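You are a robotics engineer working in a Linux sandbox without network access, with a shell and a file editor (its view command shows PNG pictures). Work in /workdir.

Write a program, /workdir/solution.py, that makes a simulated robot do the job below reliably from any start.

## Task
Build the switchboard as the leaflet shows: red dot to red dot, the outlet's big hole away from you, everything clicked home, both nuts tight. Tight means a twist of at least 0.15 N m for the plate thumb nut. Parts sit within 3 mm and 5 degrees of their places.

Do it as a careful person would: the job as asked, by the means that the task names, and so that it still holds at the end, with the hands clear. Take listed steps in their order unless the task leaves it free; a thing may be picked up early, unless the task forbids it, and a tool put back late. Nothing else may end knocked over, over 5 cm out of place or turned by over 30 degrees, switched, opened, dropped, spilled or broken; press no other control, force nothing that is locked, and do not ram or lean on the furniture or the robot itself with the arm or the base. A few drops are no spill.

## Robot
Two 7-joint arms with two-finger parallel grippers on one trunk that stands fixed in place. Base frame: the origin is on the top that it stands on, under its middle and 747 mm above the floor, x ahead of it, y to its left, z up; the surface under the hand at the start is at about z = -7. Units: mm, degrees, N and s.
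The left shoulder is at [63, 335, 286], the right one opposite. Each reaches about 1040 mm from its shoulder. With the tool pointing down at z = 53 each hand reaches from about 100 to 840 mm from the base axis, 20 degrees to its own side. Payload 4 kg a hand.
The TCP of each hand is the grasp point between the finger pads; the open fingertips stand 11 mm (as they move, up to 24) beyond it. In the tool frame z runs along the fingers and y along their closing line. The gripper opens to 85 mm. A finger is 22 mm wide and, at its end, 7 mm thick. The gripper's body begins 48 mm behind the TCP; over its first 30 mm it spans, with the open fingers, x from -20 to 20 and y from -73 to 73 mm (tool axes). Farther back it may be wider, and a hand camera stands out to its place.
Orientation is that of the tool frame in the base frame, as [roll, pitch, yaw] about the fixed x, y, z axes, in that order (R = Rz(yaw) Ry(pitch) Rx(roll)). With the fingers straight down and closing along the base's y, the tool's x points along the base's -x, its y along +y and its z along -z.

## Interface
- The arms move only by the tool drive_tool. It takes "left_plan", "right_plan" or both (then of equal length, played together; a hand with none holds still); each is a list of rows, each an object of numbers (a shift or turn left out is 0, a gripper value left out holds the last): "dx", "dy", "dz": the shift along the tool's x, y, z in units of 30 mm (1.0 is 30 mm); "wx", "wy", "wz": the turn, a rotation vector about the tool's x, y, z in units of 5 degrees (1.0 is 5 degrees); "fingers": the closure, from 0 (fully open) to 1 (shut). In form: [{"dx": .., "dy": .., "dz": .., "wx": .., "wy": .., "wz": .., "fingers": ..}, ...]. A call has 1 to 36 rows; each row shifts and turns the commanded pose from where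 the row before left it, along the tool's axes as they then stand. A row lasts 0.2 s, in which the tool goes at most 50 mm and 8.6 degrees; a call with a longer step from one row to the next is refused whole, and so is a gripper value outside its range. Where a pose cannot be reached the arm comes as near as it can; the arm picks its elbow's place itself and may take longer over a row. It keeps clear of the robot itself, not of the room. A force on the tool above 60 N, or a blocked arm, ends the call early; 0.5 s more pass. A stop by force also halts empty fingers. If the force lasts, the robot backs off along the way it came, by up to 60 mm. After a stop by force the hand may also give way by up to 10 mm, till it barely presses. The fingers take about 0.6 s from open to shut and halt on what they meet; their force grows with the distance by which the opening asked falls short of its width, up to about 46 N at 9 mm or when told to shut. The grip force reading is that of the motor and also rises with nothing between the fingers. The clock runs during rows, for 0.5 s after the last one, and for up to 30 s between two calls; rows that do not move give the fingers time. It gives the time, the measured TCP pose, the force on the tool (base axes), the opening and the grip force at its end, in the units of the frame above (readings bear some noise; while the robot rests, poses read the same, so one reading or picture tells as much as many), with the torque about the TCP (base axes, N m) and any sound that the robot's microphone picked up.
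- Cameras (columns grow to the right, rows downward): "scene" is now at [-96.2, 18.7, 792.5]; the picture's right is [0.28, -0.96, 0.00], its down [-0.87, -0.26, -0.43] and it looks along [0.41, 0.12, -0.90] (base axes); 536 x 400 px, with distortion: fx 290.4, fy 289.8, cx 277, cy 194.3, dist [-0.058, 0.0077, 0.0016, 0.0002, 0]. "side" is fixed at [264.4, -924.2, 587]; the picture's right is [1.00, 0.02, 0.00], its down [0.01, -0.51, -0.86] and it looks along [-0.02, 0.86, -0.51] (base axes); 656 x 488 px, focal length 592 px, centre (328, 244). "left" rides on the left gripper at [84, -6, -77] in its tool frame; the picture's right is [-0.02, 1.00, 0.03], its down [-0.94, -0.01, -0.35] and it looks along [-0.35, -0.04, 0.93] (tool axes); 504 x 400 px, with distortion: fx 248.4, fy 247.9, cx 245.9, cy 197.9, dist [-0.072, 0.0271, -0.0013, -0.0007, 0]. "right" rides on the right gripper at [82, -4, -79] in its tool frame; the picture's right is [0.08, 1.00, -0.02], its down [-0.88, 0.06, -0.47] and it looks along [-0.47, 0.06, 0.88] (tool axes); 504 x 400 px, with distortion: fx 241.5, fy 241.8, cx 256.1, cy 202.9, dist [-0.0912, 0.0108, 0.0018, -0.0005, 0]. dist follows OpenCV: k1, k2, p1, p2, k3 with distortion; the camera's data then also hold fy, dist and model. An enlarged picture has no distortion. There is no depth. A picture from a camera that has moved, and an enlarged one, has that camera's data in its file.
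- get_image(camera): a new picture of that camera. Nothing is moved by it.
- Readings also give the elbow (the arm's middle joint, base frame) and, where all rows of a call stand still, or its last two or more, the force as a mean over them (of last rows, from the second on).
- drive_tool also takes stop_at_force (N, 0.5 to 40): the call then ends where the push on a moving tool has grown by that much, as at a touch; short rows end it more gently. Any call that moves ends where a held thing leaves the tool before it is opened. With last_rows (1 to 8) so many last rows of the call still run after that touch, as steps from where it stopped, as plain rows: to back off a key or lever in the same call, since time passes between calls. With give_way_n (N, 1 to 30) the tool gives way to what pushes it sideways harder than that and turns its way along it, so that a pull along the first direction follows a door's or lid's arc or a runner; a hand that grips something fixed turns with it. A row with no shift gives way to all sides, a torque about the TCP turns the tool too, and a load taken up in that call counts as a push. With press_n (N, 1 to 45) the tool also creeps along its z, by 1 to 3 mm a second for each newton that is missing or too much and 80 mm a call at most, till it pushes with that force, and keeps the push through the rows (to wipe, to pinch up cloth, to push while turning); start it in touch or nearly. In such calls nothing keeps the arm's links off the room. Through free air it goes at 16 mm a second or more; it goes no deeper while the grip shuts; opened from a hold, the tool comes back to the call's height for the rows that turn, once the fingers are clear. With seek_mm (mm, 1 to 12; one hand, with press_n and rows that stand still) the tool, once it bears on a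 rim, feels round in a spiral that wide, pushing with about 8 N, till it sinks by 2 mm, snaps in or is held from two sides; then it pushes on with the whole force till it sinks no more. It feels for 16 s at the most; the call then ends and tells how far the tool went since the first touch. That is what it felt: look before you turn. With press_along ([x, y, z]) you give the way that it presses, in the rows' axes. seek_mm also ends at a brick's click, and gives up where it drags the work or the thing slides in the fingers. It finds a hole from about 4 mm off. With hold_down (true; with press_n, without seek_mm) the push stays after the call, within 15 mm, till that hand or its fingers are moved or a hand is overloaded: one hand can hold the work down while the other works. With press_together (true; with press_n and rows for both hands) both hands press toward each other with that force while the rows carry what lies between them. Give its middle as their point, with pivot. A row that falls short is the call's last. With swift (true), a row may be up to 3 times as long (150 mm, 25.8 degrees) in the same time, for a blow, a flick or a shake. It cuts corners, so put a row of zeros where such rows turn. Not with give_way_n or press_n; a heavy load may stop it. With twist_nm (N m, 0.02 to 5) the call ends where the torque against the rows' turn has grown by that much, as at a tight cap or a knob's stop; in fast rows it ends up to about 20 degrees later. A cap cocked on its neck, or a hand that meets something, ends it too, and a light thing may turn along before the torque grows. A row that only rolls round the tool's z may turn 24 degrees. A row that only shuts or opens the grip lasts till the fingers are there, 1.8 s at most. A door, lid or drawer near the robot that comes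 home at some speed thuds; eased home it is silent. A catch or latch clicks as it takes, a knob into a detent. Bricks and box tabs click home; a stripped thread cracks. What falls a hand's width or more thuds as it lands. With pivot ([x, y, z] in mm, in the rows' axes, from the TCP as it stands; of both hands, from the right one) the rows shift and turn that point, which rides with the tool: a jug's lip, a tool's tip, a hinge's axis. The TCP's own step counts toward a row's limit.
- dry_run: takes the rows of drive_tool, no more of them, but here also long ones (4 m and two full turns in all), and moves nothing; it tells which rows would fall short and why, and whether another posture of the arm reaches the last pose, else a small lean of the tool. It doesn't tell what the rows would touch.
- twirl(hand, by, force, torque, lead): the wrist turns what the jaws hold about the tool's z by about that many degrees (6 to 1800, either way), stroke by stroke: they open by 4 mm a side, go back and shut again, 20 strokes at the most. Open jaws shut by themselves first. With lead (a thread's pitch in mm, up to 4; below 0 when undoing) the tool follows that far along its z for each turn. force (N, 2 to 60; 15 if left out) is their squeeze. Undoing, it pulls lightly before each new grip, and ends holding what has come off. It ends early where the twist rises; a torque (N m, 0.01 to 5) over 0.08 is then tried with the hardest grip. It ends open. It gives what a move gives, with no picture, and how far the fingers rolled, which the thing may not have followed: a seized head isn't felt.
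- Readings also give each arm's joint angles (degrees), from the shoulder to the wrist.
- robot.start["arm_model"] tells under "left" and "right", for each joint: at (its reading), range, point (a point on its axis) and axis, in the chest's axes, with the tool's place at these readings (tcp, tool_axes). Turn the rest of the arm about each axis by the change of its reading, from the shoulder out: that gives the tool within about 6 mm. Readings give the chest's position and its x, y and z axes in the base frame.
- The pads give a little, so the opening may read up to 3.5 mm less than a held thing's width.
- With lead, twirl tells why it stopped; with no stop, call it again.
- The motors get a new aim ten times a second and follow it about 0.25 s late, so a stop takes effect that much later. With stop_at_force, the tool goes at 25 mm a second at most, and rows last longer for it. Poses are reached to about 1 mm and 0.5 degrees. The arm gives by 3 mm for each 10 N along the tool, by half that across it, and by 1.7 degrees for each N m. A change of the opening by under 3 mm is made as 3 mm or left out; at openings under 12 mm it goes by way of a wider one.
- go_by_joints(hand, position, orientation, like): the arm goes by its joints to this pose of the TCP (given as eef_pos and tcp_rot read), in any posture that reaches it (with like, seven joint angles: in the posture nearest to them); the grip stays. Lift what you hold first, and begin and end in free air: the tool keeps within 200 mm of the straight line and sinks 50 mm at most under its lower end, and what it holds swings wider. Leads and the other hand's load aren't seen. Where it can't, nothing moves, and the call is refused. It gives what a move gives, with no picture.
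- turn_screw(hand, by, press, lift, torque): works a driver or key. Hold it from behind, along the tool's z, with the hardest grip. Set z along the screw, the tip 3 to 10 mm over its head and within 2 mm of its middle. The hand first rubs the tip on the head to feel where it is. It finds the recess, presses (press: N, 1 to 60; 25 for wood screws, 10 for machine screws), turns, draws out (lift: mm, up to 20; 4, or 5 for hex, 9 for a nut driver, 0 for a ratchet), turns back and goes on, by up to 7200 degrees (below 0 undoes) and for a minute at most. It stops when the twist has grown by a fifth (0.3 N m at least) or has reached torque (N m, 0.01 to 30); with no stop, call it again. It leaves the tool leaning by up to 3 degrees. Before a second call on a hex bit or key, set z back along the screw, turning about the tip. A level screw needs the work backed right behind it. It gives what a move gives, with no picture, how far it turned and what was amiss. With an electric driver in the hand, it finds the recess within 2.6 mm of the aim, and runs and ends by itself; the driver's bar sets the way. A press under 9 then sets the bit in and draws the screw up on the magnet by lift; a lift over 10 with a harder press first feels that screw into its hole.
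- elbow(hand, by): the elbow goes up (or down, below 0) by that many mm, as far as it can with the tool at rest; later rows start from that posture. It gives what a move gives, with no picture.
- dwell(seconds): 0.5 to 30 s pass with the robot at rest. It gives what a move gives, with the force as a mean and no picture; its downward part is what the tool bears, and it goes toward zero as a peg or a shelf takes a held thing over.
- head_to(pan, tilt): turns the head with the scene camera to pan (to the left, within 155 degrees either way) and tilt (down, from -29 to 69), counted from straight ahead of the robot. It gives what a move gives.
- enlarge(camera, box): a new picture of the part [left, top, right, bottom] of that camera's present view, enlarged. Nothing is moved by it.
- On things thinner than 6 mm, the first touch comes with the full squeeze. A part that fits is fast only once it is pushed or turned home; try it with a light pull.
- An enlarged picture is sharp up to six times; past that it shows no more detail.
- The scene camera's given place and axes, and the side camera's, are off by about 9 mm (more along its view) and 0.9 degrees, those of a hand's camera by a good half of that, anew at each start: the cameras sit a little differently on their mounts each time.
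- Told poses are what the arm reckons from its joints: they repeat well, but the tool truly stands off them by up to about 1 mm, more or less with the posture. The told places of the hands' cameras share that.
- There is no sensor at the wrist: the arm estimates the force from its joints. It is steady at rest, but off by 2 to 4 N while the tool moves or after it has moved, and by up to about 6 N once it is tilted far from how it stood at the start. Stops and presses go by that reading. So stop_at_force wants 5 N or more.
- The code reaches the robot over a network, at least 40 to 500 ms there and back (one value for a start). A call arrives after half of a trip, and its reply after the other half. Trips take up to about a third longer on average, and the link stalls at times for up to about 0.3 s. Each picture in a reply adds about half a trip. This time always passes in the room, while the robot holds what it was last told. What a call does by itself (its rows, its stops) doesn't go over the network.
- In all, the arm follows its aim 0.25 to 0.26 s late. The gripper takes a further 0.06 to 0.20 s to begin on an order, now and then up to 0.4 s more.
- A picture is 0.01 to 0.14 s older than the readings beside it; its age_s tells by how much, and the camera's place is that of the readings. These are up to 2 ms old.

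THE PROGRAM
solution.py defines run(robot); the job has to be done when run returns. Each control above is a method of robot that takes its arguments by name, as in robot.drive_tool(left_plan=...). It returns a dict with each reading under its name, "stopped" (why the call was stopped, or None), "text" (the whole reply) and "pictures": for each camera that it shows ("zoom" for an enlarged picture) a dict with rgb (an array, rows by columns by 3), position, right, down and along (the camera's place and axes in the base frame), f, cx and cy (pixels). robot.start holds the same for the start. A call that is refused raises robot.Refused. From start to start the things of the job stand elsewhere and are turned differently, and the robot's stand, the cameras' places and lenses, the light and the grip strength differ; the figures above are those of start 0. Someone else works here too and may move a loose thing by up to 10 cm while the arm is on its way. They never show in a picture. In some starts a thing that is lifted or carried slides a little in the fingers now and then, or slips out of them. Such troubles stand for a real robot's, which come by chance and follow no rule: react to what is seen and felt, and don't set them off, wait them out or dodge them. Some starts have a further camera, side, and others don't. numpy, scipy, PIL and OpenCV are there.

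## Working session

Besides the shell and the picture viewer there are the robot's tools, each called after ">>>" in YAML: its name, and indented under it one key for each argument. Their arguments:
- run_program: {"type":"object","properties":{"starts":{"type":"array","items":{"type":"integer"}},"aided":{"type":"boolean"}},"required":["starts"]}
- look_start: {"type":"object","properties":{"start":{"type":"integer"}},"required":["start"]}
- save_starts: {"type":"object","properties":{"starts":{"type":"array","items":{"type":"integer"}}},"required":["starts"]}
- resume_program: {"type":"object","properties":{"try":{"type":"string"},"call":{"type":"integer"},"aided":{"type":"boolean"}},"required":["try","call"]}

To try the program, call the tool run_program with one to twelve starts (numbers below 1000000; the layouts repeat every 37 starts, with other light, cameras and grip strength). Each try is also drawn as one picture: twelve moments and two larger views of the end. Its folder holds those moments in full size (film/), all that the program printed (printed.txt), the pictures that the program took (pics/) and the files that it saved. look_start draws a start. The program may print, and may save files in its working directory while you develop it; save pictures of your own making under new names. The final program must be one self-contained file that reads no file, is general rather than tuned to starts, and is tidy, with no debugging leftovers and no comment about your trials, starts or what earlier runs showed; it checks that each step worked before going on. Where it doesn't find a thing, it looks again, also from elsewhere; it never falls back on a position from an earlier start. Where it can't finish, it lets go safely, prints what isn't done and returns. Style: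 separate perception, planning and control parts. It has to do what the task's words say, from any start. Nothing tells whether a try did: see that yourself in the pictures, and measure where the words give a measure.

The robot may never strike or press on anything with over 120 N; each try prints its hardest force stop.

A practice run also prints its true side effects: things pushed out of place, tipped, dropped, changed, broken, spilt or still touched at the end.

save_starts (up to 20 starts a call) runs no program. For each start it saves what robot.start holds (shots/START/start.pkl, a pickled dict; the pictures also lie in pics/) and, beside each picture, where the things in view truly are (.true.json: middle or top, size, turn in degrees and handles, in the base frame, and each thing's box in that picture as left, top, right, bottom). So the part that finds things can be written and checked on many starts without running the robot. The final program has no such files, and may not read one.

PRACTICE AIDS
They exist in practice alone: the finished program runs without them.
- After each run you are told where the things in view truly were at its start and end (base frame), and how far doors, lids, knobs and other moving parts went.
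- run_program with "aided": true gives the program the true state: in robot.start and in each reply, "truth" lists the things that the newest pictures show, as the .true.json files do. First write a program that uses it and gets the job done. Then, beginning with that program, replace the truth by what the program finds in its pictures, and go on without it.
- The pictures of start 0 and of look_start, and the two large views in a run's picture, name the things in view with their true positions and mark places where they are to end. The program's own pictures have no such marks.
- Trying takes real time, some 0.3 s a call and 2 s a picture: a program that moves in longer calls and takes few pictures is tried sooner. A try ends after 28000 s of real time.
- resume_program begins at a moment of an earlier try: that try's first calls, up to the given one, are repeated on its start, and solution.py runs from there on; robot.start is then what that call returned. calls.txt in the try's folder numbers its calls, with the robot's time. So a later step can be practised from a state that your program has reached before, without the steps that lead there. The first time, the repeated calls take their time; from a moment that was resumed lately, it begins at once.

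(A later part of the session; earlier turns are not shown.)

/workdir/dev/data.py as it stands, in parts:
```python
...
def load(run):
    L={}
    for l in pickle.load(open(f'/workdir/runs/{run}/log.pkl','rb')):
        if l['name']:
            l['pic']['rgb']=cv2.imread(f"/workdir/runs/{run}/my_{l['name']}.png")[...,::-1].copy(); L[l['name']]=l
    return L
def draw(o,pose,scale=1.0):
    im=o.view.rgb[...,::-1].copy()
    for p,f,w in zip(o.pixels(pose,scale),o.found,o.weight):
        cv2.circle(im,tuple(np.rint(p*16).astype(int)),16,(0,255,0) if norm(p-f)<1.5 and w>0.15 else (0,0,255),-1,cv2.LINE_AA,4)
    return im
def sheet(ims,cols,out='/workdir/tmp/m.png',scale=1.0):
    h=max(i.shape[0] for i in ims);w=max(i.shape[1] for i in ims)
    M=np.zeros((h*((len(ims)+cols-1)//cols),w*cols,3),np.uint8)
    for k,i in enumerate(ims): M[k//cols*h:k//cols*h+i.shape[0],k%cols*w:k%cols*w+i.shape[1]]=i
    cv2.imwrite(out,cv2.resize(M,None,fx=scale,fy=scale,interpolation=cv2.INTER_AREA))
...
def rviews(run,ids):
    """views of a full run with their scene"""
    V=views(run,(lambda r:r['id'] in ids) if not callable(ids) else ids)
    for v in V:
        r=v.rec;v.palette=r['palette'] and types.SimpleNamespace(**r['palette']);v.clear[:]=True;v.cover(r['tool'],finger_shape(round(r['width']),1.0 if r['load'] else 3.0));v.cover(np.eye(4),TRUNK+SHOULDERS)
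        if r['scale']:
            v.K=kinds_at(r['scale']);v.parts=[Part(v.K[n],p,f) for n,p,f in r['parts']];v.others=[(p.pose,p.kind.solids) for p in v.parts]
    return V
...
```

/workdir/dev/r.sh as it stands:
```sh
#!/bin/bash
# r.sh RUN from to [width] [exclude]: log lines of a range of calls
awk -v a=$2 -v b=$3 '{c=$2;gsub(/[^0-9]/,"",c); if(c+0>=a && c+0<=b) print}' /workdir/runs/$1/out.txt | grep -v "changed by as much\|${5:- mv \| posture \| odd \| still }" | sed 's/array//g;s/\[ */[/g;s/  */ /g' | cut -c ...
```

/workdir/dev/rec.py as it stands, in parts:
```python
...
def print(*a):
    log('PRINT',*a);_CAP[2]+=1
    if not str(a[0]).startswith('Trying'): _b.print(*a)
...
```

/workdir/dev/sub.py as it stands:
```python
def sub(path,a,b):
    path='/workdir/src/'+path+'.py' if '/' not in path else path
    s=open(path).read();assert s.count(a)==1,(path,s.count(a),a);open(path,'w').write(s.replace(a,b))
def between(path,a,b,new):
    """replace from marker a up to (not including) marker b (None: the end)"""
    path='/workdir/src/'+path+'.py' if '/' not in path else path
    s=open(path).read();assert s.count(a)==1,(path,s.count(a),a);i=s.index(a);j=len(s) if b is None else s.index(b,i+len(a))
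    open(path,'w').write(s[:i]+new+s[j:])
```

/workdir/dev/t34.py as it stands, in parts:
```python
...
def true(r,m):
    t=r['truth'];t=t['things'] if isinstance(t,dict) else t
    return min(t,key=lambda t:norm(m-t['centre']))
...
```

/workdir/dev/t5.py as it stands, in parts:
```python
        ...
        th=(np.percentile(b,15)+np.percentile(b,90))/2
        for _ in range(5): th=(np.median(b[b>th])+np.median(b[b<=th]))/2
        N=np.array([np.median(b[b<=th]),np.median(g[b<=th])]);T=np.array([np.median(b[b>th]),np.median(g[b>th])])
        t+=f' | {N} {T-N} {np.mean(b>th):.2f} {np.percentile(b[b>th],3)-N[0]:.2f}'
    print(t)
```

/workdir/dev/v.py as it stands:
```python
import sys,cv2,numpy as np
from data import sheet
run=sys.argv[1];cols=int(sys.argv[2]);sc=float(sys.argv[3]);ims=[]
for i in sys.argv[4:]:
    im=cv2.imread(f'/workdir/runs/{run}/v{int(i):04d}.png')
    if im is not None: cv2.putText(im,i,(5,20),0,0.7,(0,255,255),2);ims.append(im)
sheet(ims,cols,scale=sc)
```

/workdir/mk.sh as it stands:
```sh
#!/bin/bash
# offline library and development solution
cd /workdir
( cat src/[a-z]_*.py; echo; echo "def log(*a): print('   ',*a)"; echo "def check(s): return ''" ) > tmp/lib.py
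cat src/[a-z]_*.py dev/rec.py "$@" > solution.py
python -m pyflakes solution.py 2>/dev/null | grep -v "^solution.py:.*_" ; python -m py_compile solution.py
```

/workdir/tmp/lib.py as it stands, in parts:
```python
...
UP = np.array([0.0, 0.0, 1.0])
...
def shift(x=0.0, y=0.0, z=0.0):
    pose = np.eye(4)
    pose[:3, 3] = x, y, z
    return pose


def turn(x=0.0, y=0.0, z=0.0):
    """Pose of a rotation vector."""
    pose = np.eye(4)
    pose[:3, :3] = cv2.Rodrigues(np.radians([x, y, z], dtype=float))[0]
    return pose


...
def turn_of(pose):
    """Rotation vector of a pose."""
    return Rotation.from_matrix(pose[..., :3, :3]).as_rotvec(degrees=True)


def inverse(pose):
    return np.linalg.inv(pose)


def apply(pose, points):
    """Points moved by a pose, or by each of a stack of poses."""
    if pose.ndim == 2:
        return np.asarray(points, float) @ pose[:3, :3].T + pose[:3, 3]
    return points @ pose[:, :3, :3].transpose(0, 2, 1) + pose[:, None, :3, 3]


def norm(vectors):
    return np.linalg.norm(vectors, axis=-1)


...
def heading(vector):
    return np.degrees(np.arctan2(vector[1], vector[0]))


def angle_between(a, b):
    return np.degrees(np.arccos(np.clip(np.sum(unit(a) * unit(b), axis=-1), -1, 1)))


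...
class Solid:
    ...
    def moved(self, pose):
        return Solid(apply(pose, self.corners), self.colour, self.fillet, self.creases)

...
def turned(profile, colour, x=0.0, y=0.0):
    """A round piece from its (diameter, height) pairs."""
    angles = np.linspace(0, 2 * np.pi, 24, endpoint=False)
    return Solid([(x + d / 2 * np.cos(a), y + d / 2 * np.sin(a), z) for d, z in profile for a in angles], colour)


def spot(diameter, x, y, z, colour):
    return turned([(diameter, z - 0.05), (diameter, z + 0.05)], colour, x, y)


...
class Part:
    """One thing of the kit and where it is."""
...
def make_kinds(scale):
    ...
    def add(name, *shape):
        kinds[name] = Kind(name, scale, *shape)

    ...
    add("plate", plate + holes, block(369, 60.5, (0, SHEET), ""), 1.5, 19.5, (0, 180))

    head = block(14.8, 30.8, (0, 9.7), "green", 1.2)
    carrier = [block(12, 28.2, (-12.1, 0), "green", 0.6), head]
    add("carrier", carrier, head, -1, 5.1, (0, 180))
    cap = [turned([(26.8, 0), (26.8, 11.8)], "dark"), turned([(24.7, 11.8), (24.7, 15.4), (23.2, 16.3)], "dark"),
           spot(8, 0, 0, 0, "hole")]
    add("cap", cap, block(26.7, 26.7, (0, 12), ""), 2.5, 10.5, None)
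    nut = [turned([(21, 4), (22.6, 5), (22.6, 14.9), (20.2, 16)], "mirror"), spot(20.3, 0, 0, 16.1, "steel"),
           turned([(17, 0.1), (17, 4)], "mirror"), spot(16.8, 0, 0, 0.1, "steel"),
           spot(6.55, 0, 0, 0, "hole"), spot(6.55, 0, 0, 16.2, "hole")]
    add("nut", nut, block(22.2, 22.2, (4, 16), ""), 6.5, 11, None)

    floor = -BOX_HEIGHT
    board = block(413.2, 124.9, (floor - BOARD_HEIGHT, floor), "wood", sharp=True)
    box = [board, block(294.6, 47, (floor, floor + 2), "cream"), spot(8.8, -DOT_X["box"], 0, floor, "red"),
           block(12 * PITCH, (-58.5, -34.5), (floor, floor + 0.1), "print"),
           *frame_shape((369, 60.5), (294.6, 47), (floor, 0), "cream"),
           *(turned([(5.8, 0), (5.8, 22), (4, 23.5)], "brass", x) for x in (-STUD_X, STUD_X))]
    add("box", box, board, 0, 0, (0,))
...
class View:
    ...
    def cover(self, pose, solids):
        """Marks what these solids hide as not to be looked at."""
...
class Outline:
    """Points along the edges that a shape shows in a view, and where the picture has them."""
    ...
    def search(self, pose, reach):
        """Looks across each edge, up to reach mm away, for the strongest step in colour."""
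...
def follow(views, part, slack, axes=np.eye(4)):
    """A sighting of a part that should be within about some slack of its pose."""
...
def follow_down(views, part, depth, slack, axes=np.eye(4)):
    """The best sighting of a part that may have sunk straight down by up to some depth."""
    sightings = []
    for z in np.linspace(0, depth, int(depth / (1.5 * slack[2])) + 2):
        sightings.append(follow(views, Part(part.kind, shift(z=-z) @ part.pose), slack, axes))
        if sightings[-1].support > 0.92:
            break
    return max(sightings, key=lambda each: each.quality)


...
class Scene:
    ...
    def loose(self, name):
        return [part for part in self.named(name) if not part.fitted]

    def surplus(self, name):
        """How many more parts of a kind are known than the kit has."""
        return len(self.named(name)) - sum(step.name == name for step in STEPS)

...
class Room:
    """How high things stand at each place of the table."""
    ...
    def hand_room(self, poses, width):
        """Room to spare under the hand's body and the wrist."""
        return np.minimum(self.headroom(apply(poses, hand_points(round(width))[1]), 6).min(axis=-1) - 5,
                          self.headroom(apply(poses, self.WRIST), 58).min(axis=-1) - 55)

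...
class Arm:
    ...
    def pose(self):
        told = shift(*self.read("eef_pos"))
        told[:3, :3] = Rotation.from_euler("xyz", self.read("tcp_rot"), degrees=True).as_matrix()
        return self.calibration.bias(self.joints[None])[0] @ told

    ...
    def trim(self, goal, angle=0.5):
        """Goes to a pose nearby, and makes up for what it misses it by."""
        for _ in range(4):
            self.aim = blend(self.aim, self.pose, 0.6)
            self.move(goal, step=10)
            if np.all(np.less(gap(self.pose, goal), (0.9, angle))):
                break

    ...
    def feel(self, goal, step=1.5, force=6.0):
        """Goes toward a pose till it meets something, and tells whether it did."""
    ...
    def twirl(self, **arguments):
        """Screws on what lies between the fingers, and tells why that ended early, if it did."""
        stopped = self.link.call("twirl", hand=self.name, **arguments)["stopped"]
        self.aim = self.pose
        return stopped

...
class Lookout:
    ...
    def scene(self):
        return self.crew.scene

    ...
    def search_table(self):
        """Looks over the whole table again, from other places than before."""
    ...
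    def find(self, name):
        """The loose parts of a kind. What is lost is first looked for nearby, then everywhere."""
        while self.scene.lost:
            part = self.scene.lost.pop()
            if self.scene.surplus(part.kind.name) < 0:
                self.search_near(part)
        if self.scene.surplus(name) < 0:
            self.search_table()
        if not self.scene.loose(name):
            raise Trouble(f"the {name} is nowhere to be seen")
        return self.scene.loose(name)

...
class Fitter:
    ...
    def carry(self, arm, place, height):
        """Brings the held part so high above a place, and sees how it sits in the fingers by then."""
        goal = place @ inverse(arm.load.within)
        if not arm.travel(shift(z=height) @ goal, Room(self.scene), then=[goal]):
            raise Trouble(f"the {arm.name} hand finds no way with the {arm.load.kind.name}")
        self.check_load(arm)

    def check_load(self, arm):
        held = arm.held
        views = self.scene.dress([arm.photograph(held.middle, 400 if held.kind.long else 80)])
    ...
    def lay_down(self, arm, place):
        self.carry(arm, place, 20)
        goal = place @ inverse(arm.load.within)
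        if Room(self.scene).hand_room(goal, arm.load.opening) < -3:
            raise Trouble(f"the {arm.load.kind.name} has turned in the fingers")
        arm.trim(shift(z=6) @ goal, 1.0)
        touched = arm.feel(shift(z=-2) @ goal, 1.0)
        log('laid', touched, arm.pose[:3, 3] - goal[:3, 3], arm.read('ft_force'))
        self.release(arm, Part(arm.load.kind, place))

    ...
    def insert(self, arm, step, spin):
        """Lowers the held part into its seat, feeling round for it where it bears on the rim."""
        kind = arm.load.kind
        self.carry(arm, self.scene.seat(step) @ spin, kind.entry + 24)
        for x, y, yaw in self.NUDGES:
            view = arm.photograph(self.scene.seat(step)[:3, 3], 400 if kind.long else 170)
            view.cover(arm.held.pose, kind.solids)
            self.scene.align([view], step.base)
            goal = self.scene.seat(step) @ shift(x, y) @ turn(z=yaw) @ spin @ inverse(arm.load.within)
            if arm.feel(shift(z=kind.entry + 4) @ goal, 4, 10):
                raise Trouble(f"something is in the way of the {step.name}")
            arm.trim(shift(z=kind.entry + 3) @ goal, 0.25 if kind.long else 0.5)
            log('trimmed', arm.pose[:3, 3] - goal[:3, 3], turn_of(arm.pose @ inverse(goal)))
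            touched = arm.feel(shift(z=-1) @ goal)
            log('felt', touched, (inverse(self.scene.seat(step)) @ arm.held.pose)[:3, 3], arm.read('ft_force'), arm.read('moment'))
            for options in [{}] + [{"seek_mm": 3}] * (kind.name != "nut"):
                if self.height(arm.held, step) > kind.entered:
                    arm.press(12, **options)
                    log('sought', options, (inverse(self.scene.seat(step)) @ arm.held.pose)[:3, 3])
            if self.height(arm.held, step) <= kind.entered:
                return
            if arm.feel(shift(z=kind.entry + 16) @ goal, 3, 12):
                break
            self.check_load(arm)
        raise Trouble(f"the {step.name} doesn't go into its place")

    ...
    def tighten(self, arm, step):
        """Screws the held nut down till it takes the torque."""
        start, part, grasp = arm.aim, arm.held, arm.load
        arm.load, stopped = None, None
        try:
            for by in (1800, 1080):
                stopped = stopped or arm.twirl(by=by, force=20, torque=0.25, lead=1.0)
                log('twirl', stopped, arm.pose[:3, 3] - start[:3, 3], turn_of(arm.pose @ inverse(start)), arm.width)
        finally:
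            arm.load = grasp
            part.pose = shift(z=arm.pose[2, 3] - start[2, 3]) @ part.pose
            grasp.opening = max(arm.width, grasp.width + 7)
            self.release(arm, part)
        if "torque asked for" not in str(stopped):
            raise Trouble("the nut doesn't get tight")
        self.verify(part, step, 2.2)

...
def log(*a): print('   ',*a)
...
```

View /workdir/tmp/m.png

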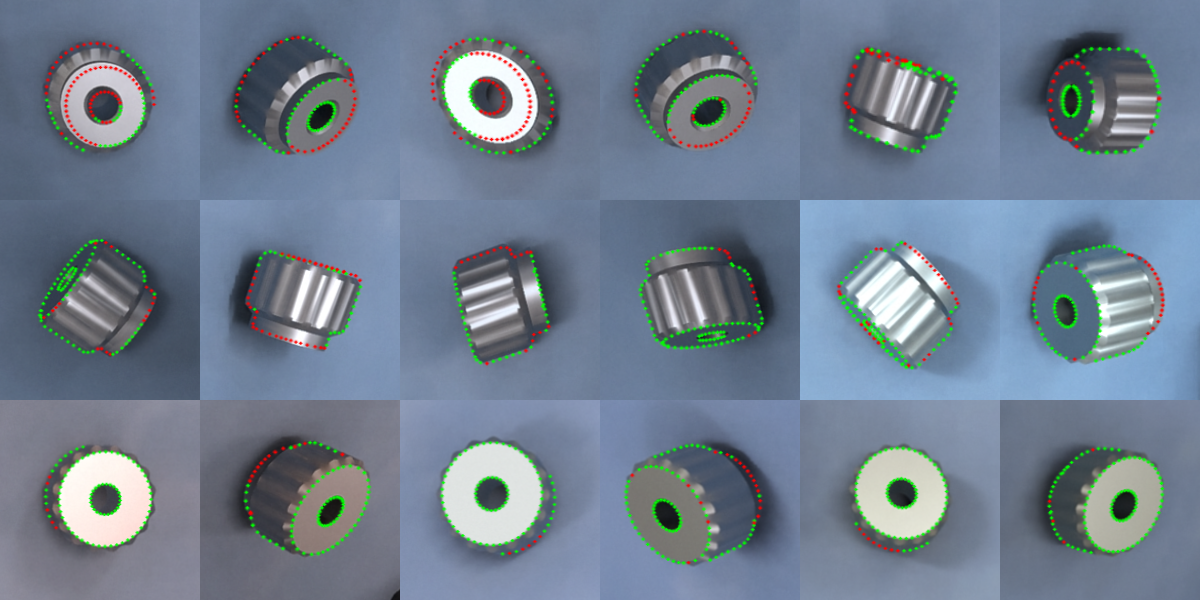

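```bash
cd /workdir && cat > tmp/e.py <<'E'
import sys;sys.path.insert(0,'dev')
from sub import *
between('b_solid','    nut = [turned','    add("nut"','''    nut = [turned([(20.6, 4.3), (22.8, 5.4), (22.8, 14.9), (20.2, 16)], "mirror"), spot(20.3, 0, 0, 16.1, "steel"),
           turned([(17.8, 0.1), (17.8, 4.3)], "mirror"), spot(17.9, 0, 0, 0.1, "steel"),
           spot(6.9, 0, 0, 0, "hole"), spot(6.55, 0, 0, 16.2, "hole")]
''')
between('r_handle','            for by in (1800','        finally:','''            for _ in range(5):
                stopped = arm.twirl(by=900, force=20, torque=0.25, lead=1.0)
                log('twirl', stopped, arm.pose[:3, 3] - start[:3, 3], turn_of(arm.pose @ inverse(start)), arm.width)
                if stopped:
                    arm.twirl(by=30, force=20, torque=0.34, lead=1.0)
                    break
''')
sub('q_look','''        if self.scene.surplus(name) < 0:
            self.search_table()''','''        if not self.scene.loose(name):
            self.search_table()''')
E
python tmp/e.py; ./mk.sh; export OMP_NUM_THREADS=1; python dev/t38.py; echo; dev/r.sh 023_start0 378 412 120; dev/r.sh 023_start0 778 792 120;  dev/r.sh 023_start0 995 1020 120; echo; dev/r.sh 023_start4 672 700 120; echo; dev/r.sh 023_start3 304 335 120
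```

```text
[977, 980] nut [ 0.32 -0.42  0.1 ] 180 180 m 0.58 s 0.84 2.6s
[1016, 1019] nut [ 0.8  -0.26 -0.73] 180 180 m 0.66 s 0.74 2.6s
[1049, 1052] nut [0.52 0.41 0.59] 90 90 m 0.57 s 0.88 2.4s
[1064, 1067] nut [0.22 0.   0.14] 90 90 m 0.65 s 0.91 2.6s
[1328, 1331] nut [0.42 0.16 0.72] 90 90 m 0.62 s 0.85 2.7s
[1015, 1018] nut [0.48 0.54 0.05] 90 90 m 0.54 s 0.91 2.8s
[222, 225] nut [ 0.77 -0.29 -0.07] 0 0 m 0.59 s 0.91 2.6s
[197, 200] nut [-0.66 -0.01  0.39] 0 0 m 0.58 s 0.92 2.7s
[217, 220] nut [ 0.15 -0.08  0.47] 0 0 m 0.68 s 0.94 2.3s
[214, 217] nut [-0.44  0.05  0.63] 0 0 m 0.68 s 0.98 2.3s

[743 c379] confirm [0.5 0.1 0. ] [-0.1 0. 0.1] m 0.45 s 0.89 T [-0.5 0.1 -0.4] tilt 90
[749 c382] grip 0.0 [0.3 -0.4 -0.2] [0.5 2.9 -0.6] 45.8
[758 c387] load [-2.3 0. 1.4] [0. -1.1 0. ] m 0.22 s 0.90 T [0. 0.3 -2.6] tilt 0
[758 c387] PRINT Trying again: the indicator has turned in the fingers.
[764 c392] load [1.3 0.5 -0.1] [-1. -0.3 -0.3] m 0.22 s 0.99 T [-0.2 -0.3 -0.9] tilt 1
[769 c394] laid False [0.3 0.4 -0.3] [2.6 0.5 4.6]
[774 c397] ADVANCE indicator [372. -238. 9.6] rss 250 cpu 54
[774 c397] move indicator left 5.0 final lean 0 w 40 60 togo 0.0
[779 c401] confirm [0.1 0.3 0. ] [0. -0.2 0.8] m 0.37 s 0.91 T [0.1 -0.7 -0.4] tilt 0
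[786 c405] grip 0.0 [0.1 0.6 0.5] [1.9 2.4 -0.2] 45.5
[795 c410] load [-0.1 -0. -0.1] [-0. 0.1 0. ] m 0.19 s 1.00 T [-0.2 -0.7 0.2] tilt 0
[795 c411] align grid [-1.2 0.8 0.1] -0.03 0.83 234
[1494 c781] load [0.3 -0. 0.2] [0. -1.8 -0. ] m 0.61 s 1.00 T [-0.2 0.2 -0.6] tilt 90
[1498 c783] laid False [0.6 -0.4 0.1] [0.7 3.1 5.5]
[1502 c785] ADVANCE switch [516. 266. 13.2] rss 262 cpu 89
[1502 c785] move switch left 10.8 [516. 266. 9.1] lean 28 w 23 43 togo 0.0
[1513 c789] confirm [3.4 3.1 0. ] [-10.4 8.5 0.2] m 0.81 s 1.00 T [-0.6 -0.9 0.2] tilt 77
[1513 c789] PRINT Trying again: the switch has shifted.
[1514 c790] ADVANCE switch [519.4 269.1 13.2] rss 265 cpu 92
[1514 c790] move switch left 9.1 [516. 266. 9.1] lean 11 w 23 43 togo 0.0
[1916 c996] grip 0.5 [0.9 -0.2 0.4] [0.9 2.4 0.4] 45.8
[1924 c1001] load [-5.7 0.3 9.9] [0.8 16.9 0.9] m 0.68 s 0.97 T [-3. -5.1 -9.9] tilt 8
[1929 c1003] laid False [-0.1 -0.3 -1.5] [0.4 -1.5 1.2]
[1932 c1005] ADVANCE carrier [372. -238. 3.9] rss 274 cpu 110
[1932 c1005] move carrier right 3.9 final lean 0 w 31 51 togo 0.0
[1939 c1010] confirm [9.6 17.2 0. ] [-2.2 1.8 -7.7] m 0.74 s 0.47 T [-1.4 -2.8 3.9] tilt 82
[1939 c1010] PRINT Trying again: the carrier isn't where it was.

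[1218 c673] confirm [-0. -0.2 -0. ] [0.1 -0.1 -0.1] m 0.73 s 0.93 T [0.1 -0.1 -0.5] tilt 90
[1224 c676] grip -0.1 [0. 0.3 -0.9] [0.4 0.4 0.7] 43.4
[1231 c681] load [-0.1 -0.1 -0.5] [-0.1 -1.9 0.1] m 0.51 s 0.89 T [-0.3 -0.5 -0. ] tilt 2
[1231 c681] PRINT Trying again: the bell push has turned in the fingers.
[1239 c686] load [-0.7 -0.2 0.2] [-1. -0.1 -0.5] m 0.67 s 0.86 T [0.7 -0.7 0.3] tilt 90
[1244 c689] laid False [0.6 0.8 1.1] [0.4 -0.7 6.3]
[1249 c692] ADVANCE bell push [300. 122. 7.2] rss 261 cpu 76
[1249 c692] move bell push right 10.1 [276. 146. 11.9] lean 28 w 42 62 togo 0.0
[1255 c696] confirm [1.6 1.1 -0. ] [-0.2 -0.1 -1.3] m 0.72 s 0.91 T [1.6 0.1 -0.8] tilt 90
[1262 c700] grip -0.1 [-0.2 -0.5 0.1] [1.3 -0.6 1.3] 43.2

[514 c304] align box [0.1 -0.3 -0.1] -0.06 0.96 817
[514 c304] verify grid 2.8 1.3 0.6 m 0.76 s 0.97 T [0.5 -0.5 0.1] tilt 0
[514 c304] ACCEPT grid
[514 c304] ADVANCE fuse [267.5 -119.3 7.7] rss 234 cpu 47
[514 c304] move fuse left 27.6 [250.5 -142.5 7.2] lean 0 w 42 62 togo 1.0
[522 c308] confirm [0. -0. 0.] [-0. 0. -0.] m -1.00 s 0.00 T none
[522 c308] PRINT Trying again: the fuse isn't where it was.
[550 c331] note fuse [215.4 -190.2 7.4] 90 m 0.74 s 0.99 T [0.4 -0.2 0.4] tilt 90
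[550 c331] ADVANCE fuse [215.4 -190.2 7.4] rss 244 cpu 52
[565 c334] move fuse right 13.2 [228. -166. 11.9] lean 28 w 42 62 togo 0.0
```

```bash
cd /workdir && cat > dev/t39.py <<'E'
from t34 import *
for run in sys.argv[1:]:
  for v in rviews(run,lambda r:r['tag'][0]=='check_load'):
    r=v.rec;p=Part(v.K[r['load'][0]],r['tool']@r['load'][1]);ax=turn(z=heading(r['tool'][:3,1])-90);T=true(r,p.middle)
    if p.kind.long: continue
    e=lambda s:(apply(s.pose,p.kind.middle)-T['centre'])@ax[:3,:3]
    S=[follow([v],p,(2,1,2,1,6,1),ax)]
    if S[0].support<=.92 or norm(e(p))>2 or norm(e(S[0]))>2:
        S+=[follow([v],Part(p.kind,shift(z=-z)@p.pose),(2,1,2,1,6,1),ax) for z in (2.75,5.5,8.25)]
        best=max(S,key=lambda s:s.quality)
        if max(norm(e(p)),norm(e(best)))>1.8: print(run[2]+run[-1],v.id,p.kind.name[:4],round(angle_between(r['tool'][:3,2],-UP)),'t',T['tilt'],e(p)[::2].round(1),*[f'|{e(s)[0]:.1f} {e(s)[2]:.1f} s{s.support:.2f} q{s.quality:.2f}' for s in S])
E
export OMP_NUM_THREADS=1; python dev/t39.py 023_start{0,1,3} 022_start{2,8} > tmp/a.txt & python dev/t39.py 023_start{4,5,6} 022_start9 >tmp/b.txt; wait; cat tmp/a.txt tmp/b.txt; python dev/v.py 023_start0 3 0.6 387 1001 1010 2>/dev/null
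```

```text
30 370 indi 30 t 90 [0.4 4.5] |-0.8 3.2 s0.93 q1.55 |0.2 1.7 s0.86 q1.48 |0.3 0.0 s1.00 q1.64 |1.0 -2.1 s0.82 q1.47
30 387 indi 62 t 0 [0.4 0. ] |0.9 -0.1 s0.91 q1.12 |0.2 -2.6 s0.90 q1.12 |0.1 -2.9 s0.80 q1.01 |-0.0 -3.4 s0.80 q1.02
30 392 indi 64 t 1 [ 0. -2.] |0.0 0.4 s0.91 q1.13 |-0.4 -0.9 s0.99 q1.21 |-2.3 -4.0 s0.73 q0.92 |-0.9 -2.3 s0.87 q1.09
30 432 outl 11 t 1 [-0.4  5.2] |-1.2 0.4 s0.92 q1.11 |-1.2 0.4 s0.97 q1.17 |-0.4 -0.2 s1.00 q1.20 |-0.3 -0.3 s1.00 q1.20
30 585 swit 1 t 0 [-2.  -0.2] |-1.7 0.6 s0.87 q0.88 |1.2 -3.7 s0.44 q0.46 |2.7 -5.8 s0.59 q0.62 |4.5 -6.3 s0.30 q0.34
30 1001 carr 62 t 8 [ 0.5 -0.3] |-3.8 -5.5 s0.90 q1.55 |-4.2 -5.8 s0.91 q1.59 |-5.9 -9.9 s0.97 q1.65 |-6.9 -11.5 s0.88 q1.54
30 1045 carr 63 t 2 [ 0.1 -0.6] |0.0 -0.6 s0.90 q1.22 |-1.1 -2.7 s1.00 q1.34 |-1.6 -5.4 s0.86 q1.20 |-5.8 -7.6 s0.35 q0.91
31 385 indi 0 t 0 [0.4 0.1] |1.2 -2.2 s0.88 q1.17 |0.8 -1.6 s0.99 q1.29 |3.2 -4.1 s0.57 q0.87 |0.8 -1.6 s0.96 q1.27
31 784 carr 0 t 0 [ 0.4 -0.4] |0.5 -0.3 s0.90 q1.53 |1.7 -1.9 s0.93 q1.55 |8.3 -9.7 s0.45 q1.14 |9.3 -10.8 s0.54 q1.24
22 577 swit 11 t 1 [-0.2  2.9] |-1.0 1.3 s0.89 q0.93 |-0.1 0.2 s0.99 q1.03 |0.7 -0.6 s0.97 q1.02 |3.7 -4.7 s0.66 q0.72
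22 605 swit 62 t 0 [1.3 1.5] |0.8 1.6 s1.00 q1.78 |0.4 0.5 s1.00 q1.80 |-3.7 -8.8 s0.40 q1.18 |-6.8 -14.4 s0.54 q1.29
28 382 indi 0 t 0 [ 0.7 -1.2] |0.6 -1.3 s0.83 q1.10 |0.7 -1.7 s0.86 q1.13 |4.0 -5.9 s0.40 q0.65 |4.6 -7.8 s0.32 q0.60
28 680 swit 62 t 5 [-5.9 -9. ] |-8.7 -17.1 s0.57 q1.23 |-7.4 -11.4 s0.58 q1.22 |-4.5 -14.8 s0.64 q1.35 |-10.5 -23.6 s0.70 q1.38
28 761 regu 11 t 3 [0.8 6.1] |3.1 -3.4 s0.53 q0.70 |0.3 0.5 s0.93 q1.09 |0.6 -0.0 s0.94 q1.11 |0.8 -0.3 s0.94 q1.11
34 380 indi 62 t 1 [-1.3 -1.1] |-1.2 -1.1 s0.88 q1.63 |-1.4 -1.7 s0.99 q1.75 |-3.4 -7.4 s0.56 q1.28 |-3.9 -9.1 s0.54 q1.24
34 705 bell 62 t 0 [-2.1 -1.8] |-1.2 -1.4 s0.87 q1.51 |-1.9 -3.2 s0.83 q1.48 |-2.4 -7.3 s0.65 q1.23 |-3.0 -9.5 s0.61 q1.19
35 524 swit 54 t 0 [-1.  -1.6] |-0.1 -1.7 s1.00 q1.75 |-3.8 -13.6 s0.94 q1.68 |-0.9 -7.2 s0.97 q1.73 |-1.2 -9.9 s0.96 q1.70
35 583 swit 0 t 1 [0.7 1.8] |0.2 0.3 s1.00 q1.00 |0.8 -0.9 s0.97 q0.97 |1.7 -1.8 s0.80 q0.80 |3.9 -5.3 s0.59 q0.59
35 770 regu 21 t 1 [-0.1  0.5] |2.1 -1.1 s0.82 q1.50 |1.0 -0.3 s0.62 q1.25 |4.3 -4.2 s0.43 q1.01 |8.3 -6.0 s0.30 q0.91
35 1171 nut 63 t 90 [-1.3 -1. ] |-0.9 -1.0 s0.76 q1.27 |-1.8 -3.3 s0.77 q1.28 |-2.0 -6.1 s0.62 q1.08 |-6.1 -13.1 s0.50 q0.98
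36 844 carr 61 t 0 [-2.6 -1.8] |-2.4 -1.9 s1.00 q1.76 |-3.2 -4.1 s1.00 q1.76 |-8.5 -17.1 s0.75 q1.53 |-8.5 -17.1 s0.68 q1.46
29 532 indi 57 t 0 [-0.4  0.7] |-0.1 0.6 s0.91 q1.65 |-0.7 -1.9 s0.95 q1.70 |-1.0 -3.2 s0.86 q1.60 |-2.7 -10.2 s0.55 q1.21
29 601 swit 21 t 89 [ 0.6 -0.1] |0.6 -0.1 s0.86 q1.53 |1.3 -1.8 s0.99 q1.68 |1.7 -4.5 s0.71 q1.42 |1.8 -8.1 s0.59 q1.29
29 1037 cap 0 t 0 [-0.5  3.7] |-1.3 1.8 s1.00 q1.69 |-0.5 0.9 s1.00 q1.70 |0.2 -0.1 s1.00 q1.72 |5.6 -8.0 s0.46 q1.19
29 1084 carr 0 t 0 [1.1 1.9] |-0.1 0.7 s1.00 q1.27 |1.1 -0.9 s1.00 q1.27 |2.2 -2.8 s1.00 q1.31 |5.8 -11.7 s0.41 q0.91
```

View /workdir/tmp/m.png

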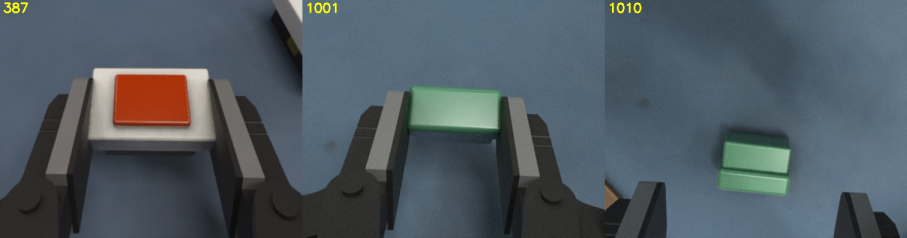

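```bash
cd /workdir && cat > tmp/e.py <<'E'
import sys;sys.path.insert(0,'dev')
from sub import *
sub('g_recognise','sightings[-1].support > 0.92','sightings[-1].support > 0.84')
sub('r_handle','''"""Brings the held part so high above a place, and sees how it sits in the fingers by then."""''','''"""Brings the held part so high above a place."""''')
sub('r_handle','''{arm.load.kind.name}")
        self.check_load(arm)

    def check_load(self, arm):
''','''{arm.load.kind.name}")

    def check_load(self, arm):
        """Sees how the held part sits in the fingers by now."""
''')
between('r_handle','        if Room(self.scene).hand_room(goal, arm.load.opening) < -3','        log(\'laid\'','''        arm.trim(shift(z=10) @ goal, 1.0)
        touched = arm.feel(shift(z=-3) @ goal, 1.0)
''')
sub('r_handle','''        for x, y, yaw in self.NUDGES:
''','''        for x, y, yaw in self.NUDGES:
            self.check_load(arm)
''')
sub('r_handle','''                break
            self.check_load(arm)
''','''                break
''')
E
python tmp/e.py; ./mk.sh; grep -n "sought" runs/023_start3/out.txt | sed -n '1p;$p' | cut -c1-30; dev/r.sh 023_start3 740 850 120 " mv \| posture \|sought {} \|confirm\| grip "; echo; dev/r.sh 023_start5 800 880 120 " mv \| posture \|sought {} \| odd \| still \|trimmed\|align"
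```

```text
392:[946 c555] sought {} [ 0.8
663:[1546 c887] sought {'seek_
[1268 c741] ADVANCE regulator [158. 550.3 16.7] rss 251 cpu 77
[1278 c744] move regulator left 9.2 final lean 21 w 42 62 togo 0.0
[1303 c757] load [-0.1 -0. -0. ] [-0. -0.2 -0. ] m 0.12 s 0.96 T [-0.2 0.2 -0.3] tilt 0
[1303 c758] align grid [-0.3 0.1 -0. ] -0.03 0.65 137
[1306 c760] trimmed [0.4 0.4 19.9] [-0.2 -0.1 0.1]
[1308 c761] felt True [0.1 0.3 17.2] [0.4 -1.8 0.1] [0.3 0.2 0.1]
[1317 c764] .. the left tool went since the first touch: [-0.5, 4.7, -15.5] stopped in row 7 (left hand): it sank and be
[1318 c765] sought {'seek_mm': 3} [-4.4 -0.1 1.8]
[1320 c766] .. heard: snap
[1321 c767] pressed 22 [-4.5 0.3 0.5]
[1321 c767] ACCEPT regulator
[1324 c769] ADVANCE plate [400.3 -111.9 7.3] rss 251 cpu 77
[1324 c769] move plate left 3.7 final lean 0 w 64 84 togo 0.0
[1343 c782] load [0. 0.1 -0.1] [-0. 0.3 0. ] m 0.00 s 0.75 T [-0.1 0.3 0. ] tilt 0
[1343 c783] align grid [0.4 0. -0. ] 0.01 0.8 249
[1347 c785] trimmed [0.6 0.1 23.5] [0.1 -0.2 0. ]
[1349 c786] felt True [-0.8 0.3 18.1] [0.2 -2. 0.1] [0.4 0. 0. ]
[1356 c789] .. the left tool went since the first touch: [0.0, 3.2, -8.5] stopped in row 7 (left hand): it sank and bear
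[1357 c790] sought {'seek_mm': 3} [-4.5 0.3 9.2]
[1360 c792] load [0. -0. -0.3] [-0. 0.6 0. ] m 0.01 s 0.83 T [-0.4 0.8 -0.7] tilt 1
[1360 c793] align grid [-0.3 0.4 0. ] 0.06 0.8 202
[1363 c795] trimmed [-0.4 0. 23. ] [-0.1 -0.1 -0.1]
[1365 c796] felt True [-1.2 0.5 17.4] [0.3 -0.7 -2.1] [0.1 0. -0. ]
[1376 c799] .. the left tool went since the first touch: [1.4, 3.0, -16.2] stopped in row 7 (left hand): it sank and bea
[1377 c800] sought {'seek_mm': 3} [-1.9 0.6 -1.2]
[1380 c802] pressed [-2. 0.9 -1.4]
[1397 c816] align grid [-0.5 0.7 0.1] -0.01 0.41 421
[1397 c816] verify plate 2.8 2.6 1.2 m 0.68 s 0.98 T [0. -0.3 0.1] tilt 0
[1397 c816] ACCEPT plate
[1397 c816] ADVANCE cap [144.2 -136.8 4. ] rss 251 cpu 80
[1397 c816] move cap left 1.2 final lean 0 w 28 48 togo 0.0
[1414 c828] load [0.2 0. 0.1] [-0. 0.1 -0. ] m 0.68 s 1.00 T [0.2 -0. -0.1] tilt 0
[1414 c829] align grid [0. 0.2 -0. ] 0.01 0.65 13
[1418 c831] trimmed [0.3 -0.2 13.7] [0.2 0.1 -0. ]
[1419 c832] felt True [0.3 0.3 11.3] [0.1 0.1 -0.4] [-0.1 0. -0. ]
[1427 c835] .. the left tool went since the first touch: [-0.6, 4.7, -9.8] stopped in row 7 (left hand): it sank and bea
[1429 c836] sought {'seek_mm': 3} [-3.9 -0.1 1.4]
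[1431 c837] .. heard: snap
[1432 c838] pressed 22 [-3.7 -0.3 0.3]
[1432 c838] ACCEPT cap
[1435 c840] ADVANCE carrier [106.3 186.6 3. ] rss 251 cpu 81
[1450 c844] move carrier right 20.0 [180. -142. 7.7] lean 21 w 32 52 togo 0.0

[1418 c800] move plate right 3.2 final lean 0 w 60 80 togo 0.0
[1425 c804] confirm [0.2 0.1 0. ] [0. -0. 0.] m 0.50 s 0.80 T [0.6 -0.4 -0.4] tilt 0
[1433 c809] grip -0.0 [0.3 -0.3 -0.4] [0.8 1. 2. ] 38.5
[1439 c813] .. stopped in row 10 (right hand): the held thing left the tool; the commanded pose is now the measured one
[1439 c813] PRINT Trying again: the plate slipped in the right hand.
[1473 c838] note plate [411.9 -143.5 14.4] 2 m 0.47 s 0.90 T [0.9 -0.5 0.4] tilt 2
[1473 c838] ADVANCE plate [411.9 -143.5 14.4] rss 272 cpu 89
[1473 c838] move plate right 9.3 final lean 2 w 60 73 togo 0.0
[1478 c842] confirm [-0.1 -0.1 -0. ] [-0. 0. 0.] m 0.44 s 0.80 T [0.8 -0.6 0.4] tilt 2
[1484 c845] grip -0.0 [0.2 0. -0.3] [1. -0.6 2.6] 38.7
[1489 c850] load [-0.5 -0.7 1.3] [0.1 -0.4 -0.2] m 0.16 s 0.95 T [0.7 0.4 -1.6] tilt 0
[1498 c855] felt False [-0.5 -0.6 -0.8] [0.6 0.7 3.7] [0.2 0.1 0.2]
[1501 c857] pressed [0. -0.7 -0.1]
[1516 c871] verify plate 2.8 0.4 0.5 m 0.71 s 0.90 T [0.4 -0.3 -0.4] tilt 0
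[1516 c871] ACCEPT plate
[1516 c871] ADVANCE cap [179.2 -213. 6.4] rss 272 cpu 91
[1528 c874] move cap left 5.4 final lean 11 w 27 47 togo 0.0
[1542 c880] confirm [0.2 0.1 0. ] [-0. 0. -0.] m 0.77 s 0.98 T [0.4 0.1 -0.6] tilt 0
```

```bash
cd /workdir && cat > dev/t40.py <<'E'
from t34 import *
run=sys.argv[1];ims=[]
for v in rviews(run,lambda r:r['tag'][0]=='insert'):
    r=v.rec;g=[p for p in v.parts if p.kind.name=='grid']
    if not g: continue
    g=g[0];t=r['truth'];t=t['things'] if isinstance(t,dict) else t
    F=[p for p in v.parts if p.fitted and p.kind.name not in('box','plate')];E=np.array([(p.middle-true(r,p.middle)['centre'])@g.pose[:3,:3] for p in F]);E=E[norm(E)<8]
    print(v.id,r['load'][0][:5],E.mean(0).round(1),round(heading(g.pose[:3,0]),2),end=' | ')
    if str(v.id) in sys.argv[2:]:
        so=[s.moved(inverse(g.pose)@p.pose) for p in F for s in p.kind.solids];v.others=[o for o in v.others if not any(o[0] is p.pose for p in F)];v.cover(r['tool']@r['load'][1],v.K[r['load'][0]].solids)
        o=Outline(v,g.pose,so);o.search(g.pose,.8);ims.append(draw(o,g.pose))
if ims: sheet(ims,3,scale=.9)
E
export OMP_NUM_THREADS=1; python dev/t40.py 023_start3 758 783 829; echo; grep "felt\|sought {'\|pressed" runs/023_start3/out.txt | sed 's/\[ */[/g;s/  */ /g' | cut -c1-60 | sed -n '8,34p' | paste - - -
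```

```text
368 fuse [-0.4  0.3 -0.3] -96.76 | 409 indic [ 1.6 -0.7 -0.3] -96.59 | 433 outle [-0.2 -0.3 -0.3] -96.69 | 474 switc [-0.1 -0.1 -0.2] -96.76 | 549 switc [ 1.4 -0.6 -0.1] -96.73 | 596 switc [ 1.9  0.9 -0.4] -96.74 | 638 switc [ 2.6 -0.6 -0.4] -96.9 | 681 switc [ 2.9  1.4 -0.3] -96.67 | 727 bell  [ 3.5 -0.  -0.4] -96.7 | 758 regul [ 3.  -0.2 -0.4] -96.73 | 783 plate [ 3.6 -0.  -0.4] -96.76 | 793 plate [ 4.1 -0.3 -0.4] -96.74 | 829 cap [ 2.8 -0.6 -0.4] -96.69 | 880 carri [ 3.9  0.1 -0.4] -96.68 | 923 nut [ 3.7 -0.2 -0.4] -96.7 | 950 nut [ 3.2 -0.2 -0.4] -96.72 | 
[742 c436] felt True [-0. -0.1 2.3] [-0.6 -1.1 -0.2] [0.3 0.	[745 c438] pressed 22 [-0.4 -0.1 0.9]	[815 c477] felt True [-0.6 0.1 11.5] [1. 0. -0.3] [0.1 0.1 0
[818 c479] pressed 22 [-1.8 0.4 0.1]	[942 c553] felt True [0.6 0.3 16.7] [1. -2.3 -1. ] [0.3 0.2 	[952 c557] sought {'seek_mm': 3} [-2.5 -1.1 5.3]
[956 c559] pressed 22 [-2.4 -1.4 3.9]	[959 c561] pressed 34 [-2.5 -1.2 0.3]	[1018 c599] felt True [0.5 0.2 16.9] [-0.4 -1.2 -1. ] [0.3 -
[1028 c603] sought {'seek_mm': 3} [-2.7 0.7 5.6]	[1031 c605] pressed 22 [-2.9 1.1 0.2]	[1091 c642] felt True [0.1 0.1 16.9] [-0.2 -0.3 -0.7] [0. -0
[1105 c646] sought {'seek_mm': 3} [-3. -1.8 4.8]	[1108 c648] pressed 22 [-2.9 -1.5 0.3]	[1166 c685] felt True [0.3 0.1 16.7] [0.4 -1.5 1.1] [0.2 0.1
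[1176 c689] sought {'seek_mm': 3} [-3.6 0. 4.5]	[1179 c691] pressed 22 [-3.6 0.1 -0.2]	[1250 c731] felt True [-0.3 -0.1 16.7] [0.1 1.4 -0.6] [0. 0.
[1259 c735] sought {'seek_mm': 3} [-2.4 -0.5 5.4]	[1262 c737] pressed 22 [-2.6 -0.4 4.3]	[1266 c739] pressed 34 [-3.5 0.2 -0.7]
[1308 c761] felt True [0.1 0.3 17.2] [0.4 -1.8 0.1] [0.3 0.2	[1318 c765] sought {'seek_mm': 3} [-4.4 -0.1 1.8]	[1321 c767] pressed 22 [-4.5 0.3 0.5]
[1349 c786] felt True [-0.8 0.3 18.1] [0.2 -2. 0.1] [0.4 0. 	[1357 c790] sought {'seek_mm': 3} [-4.5 0.3 9.2]	[1365 c796] felt True [-1.2 0.5 17.4] [0.3 -0.7 -2.1] [0.1 0
```

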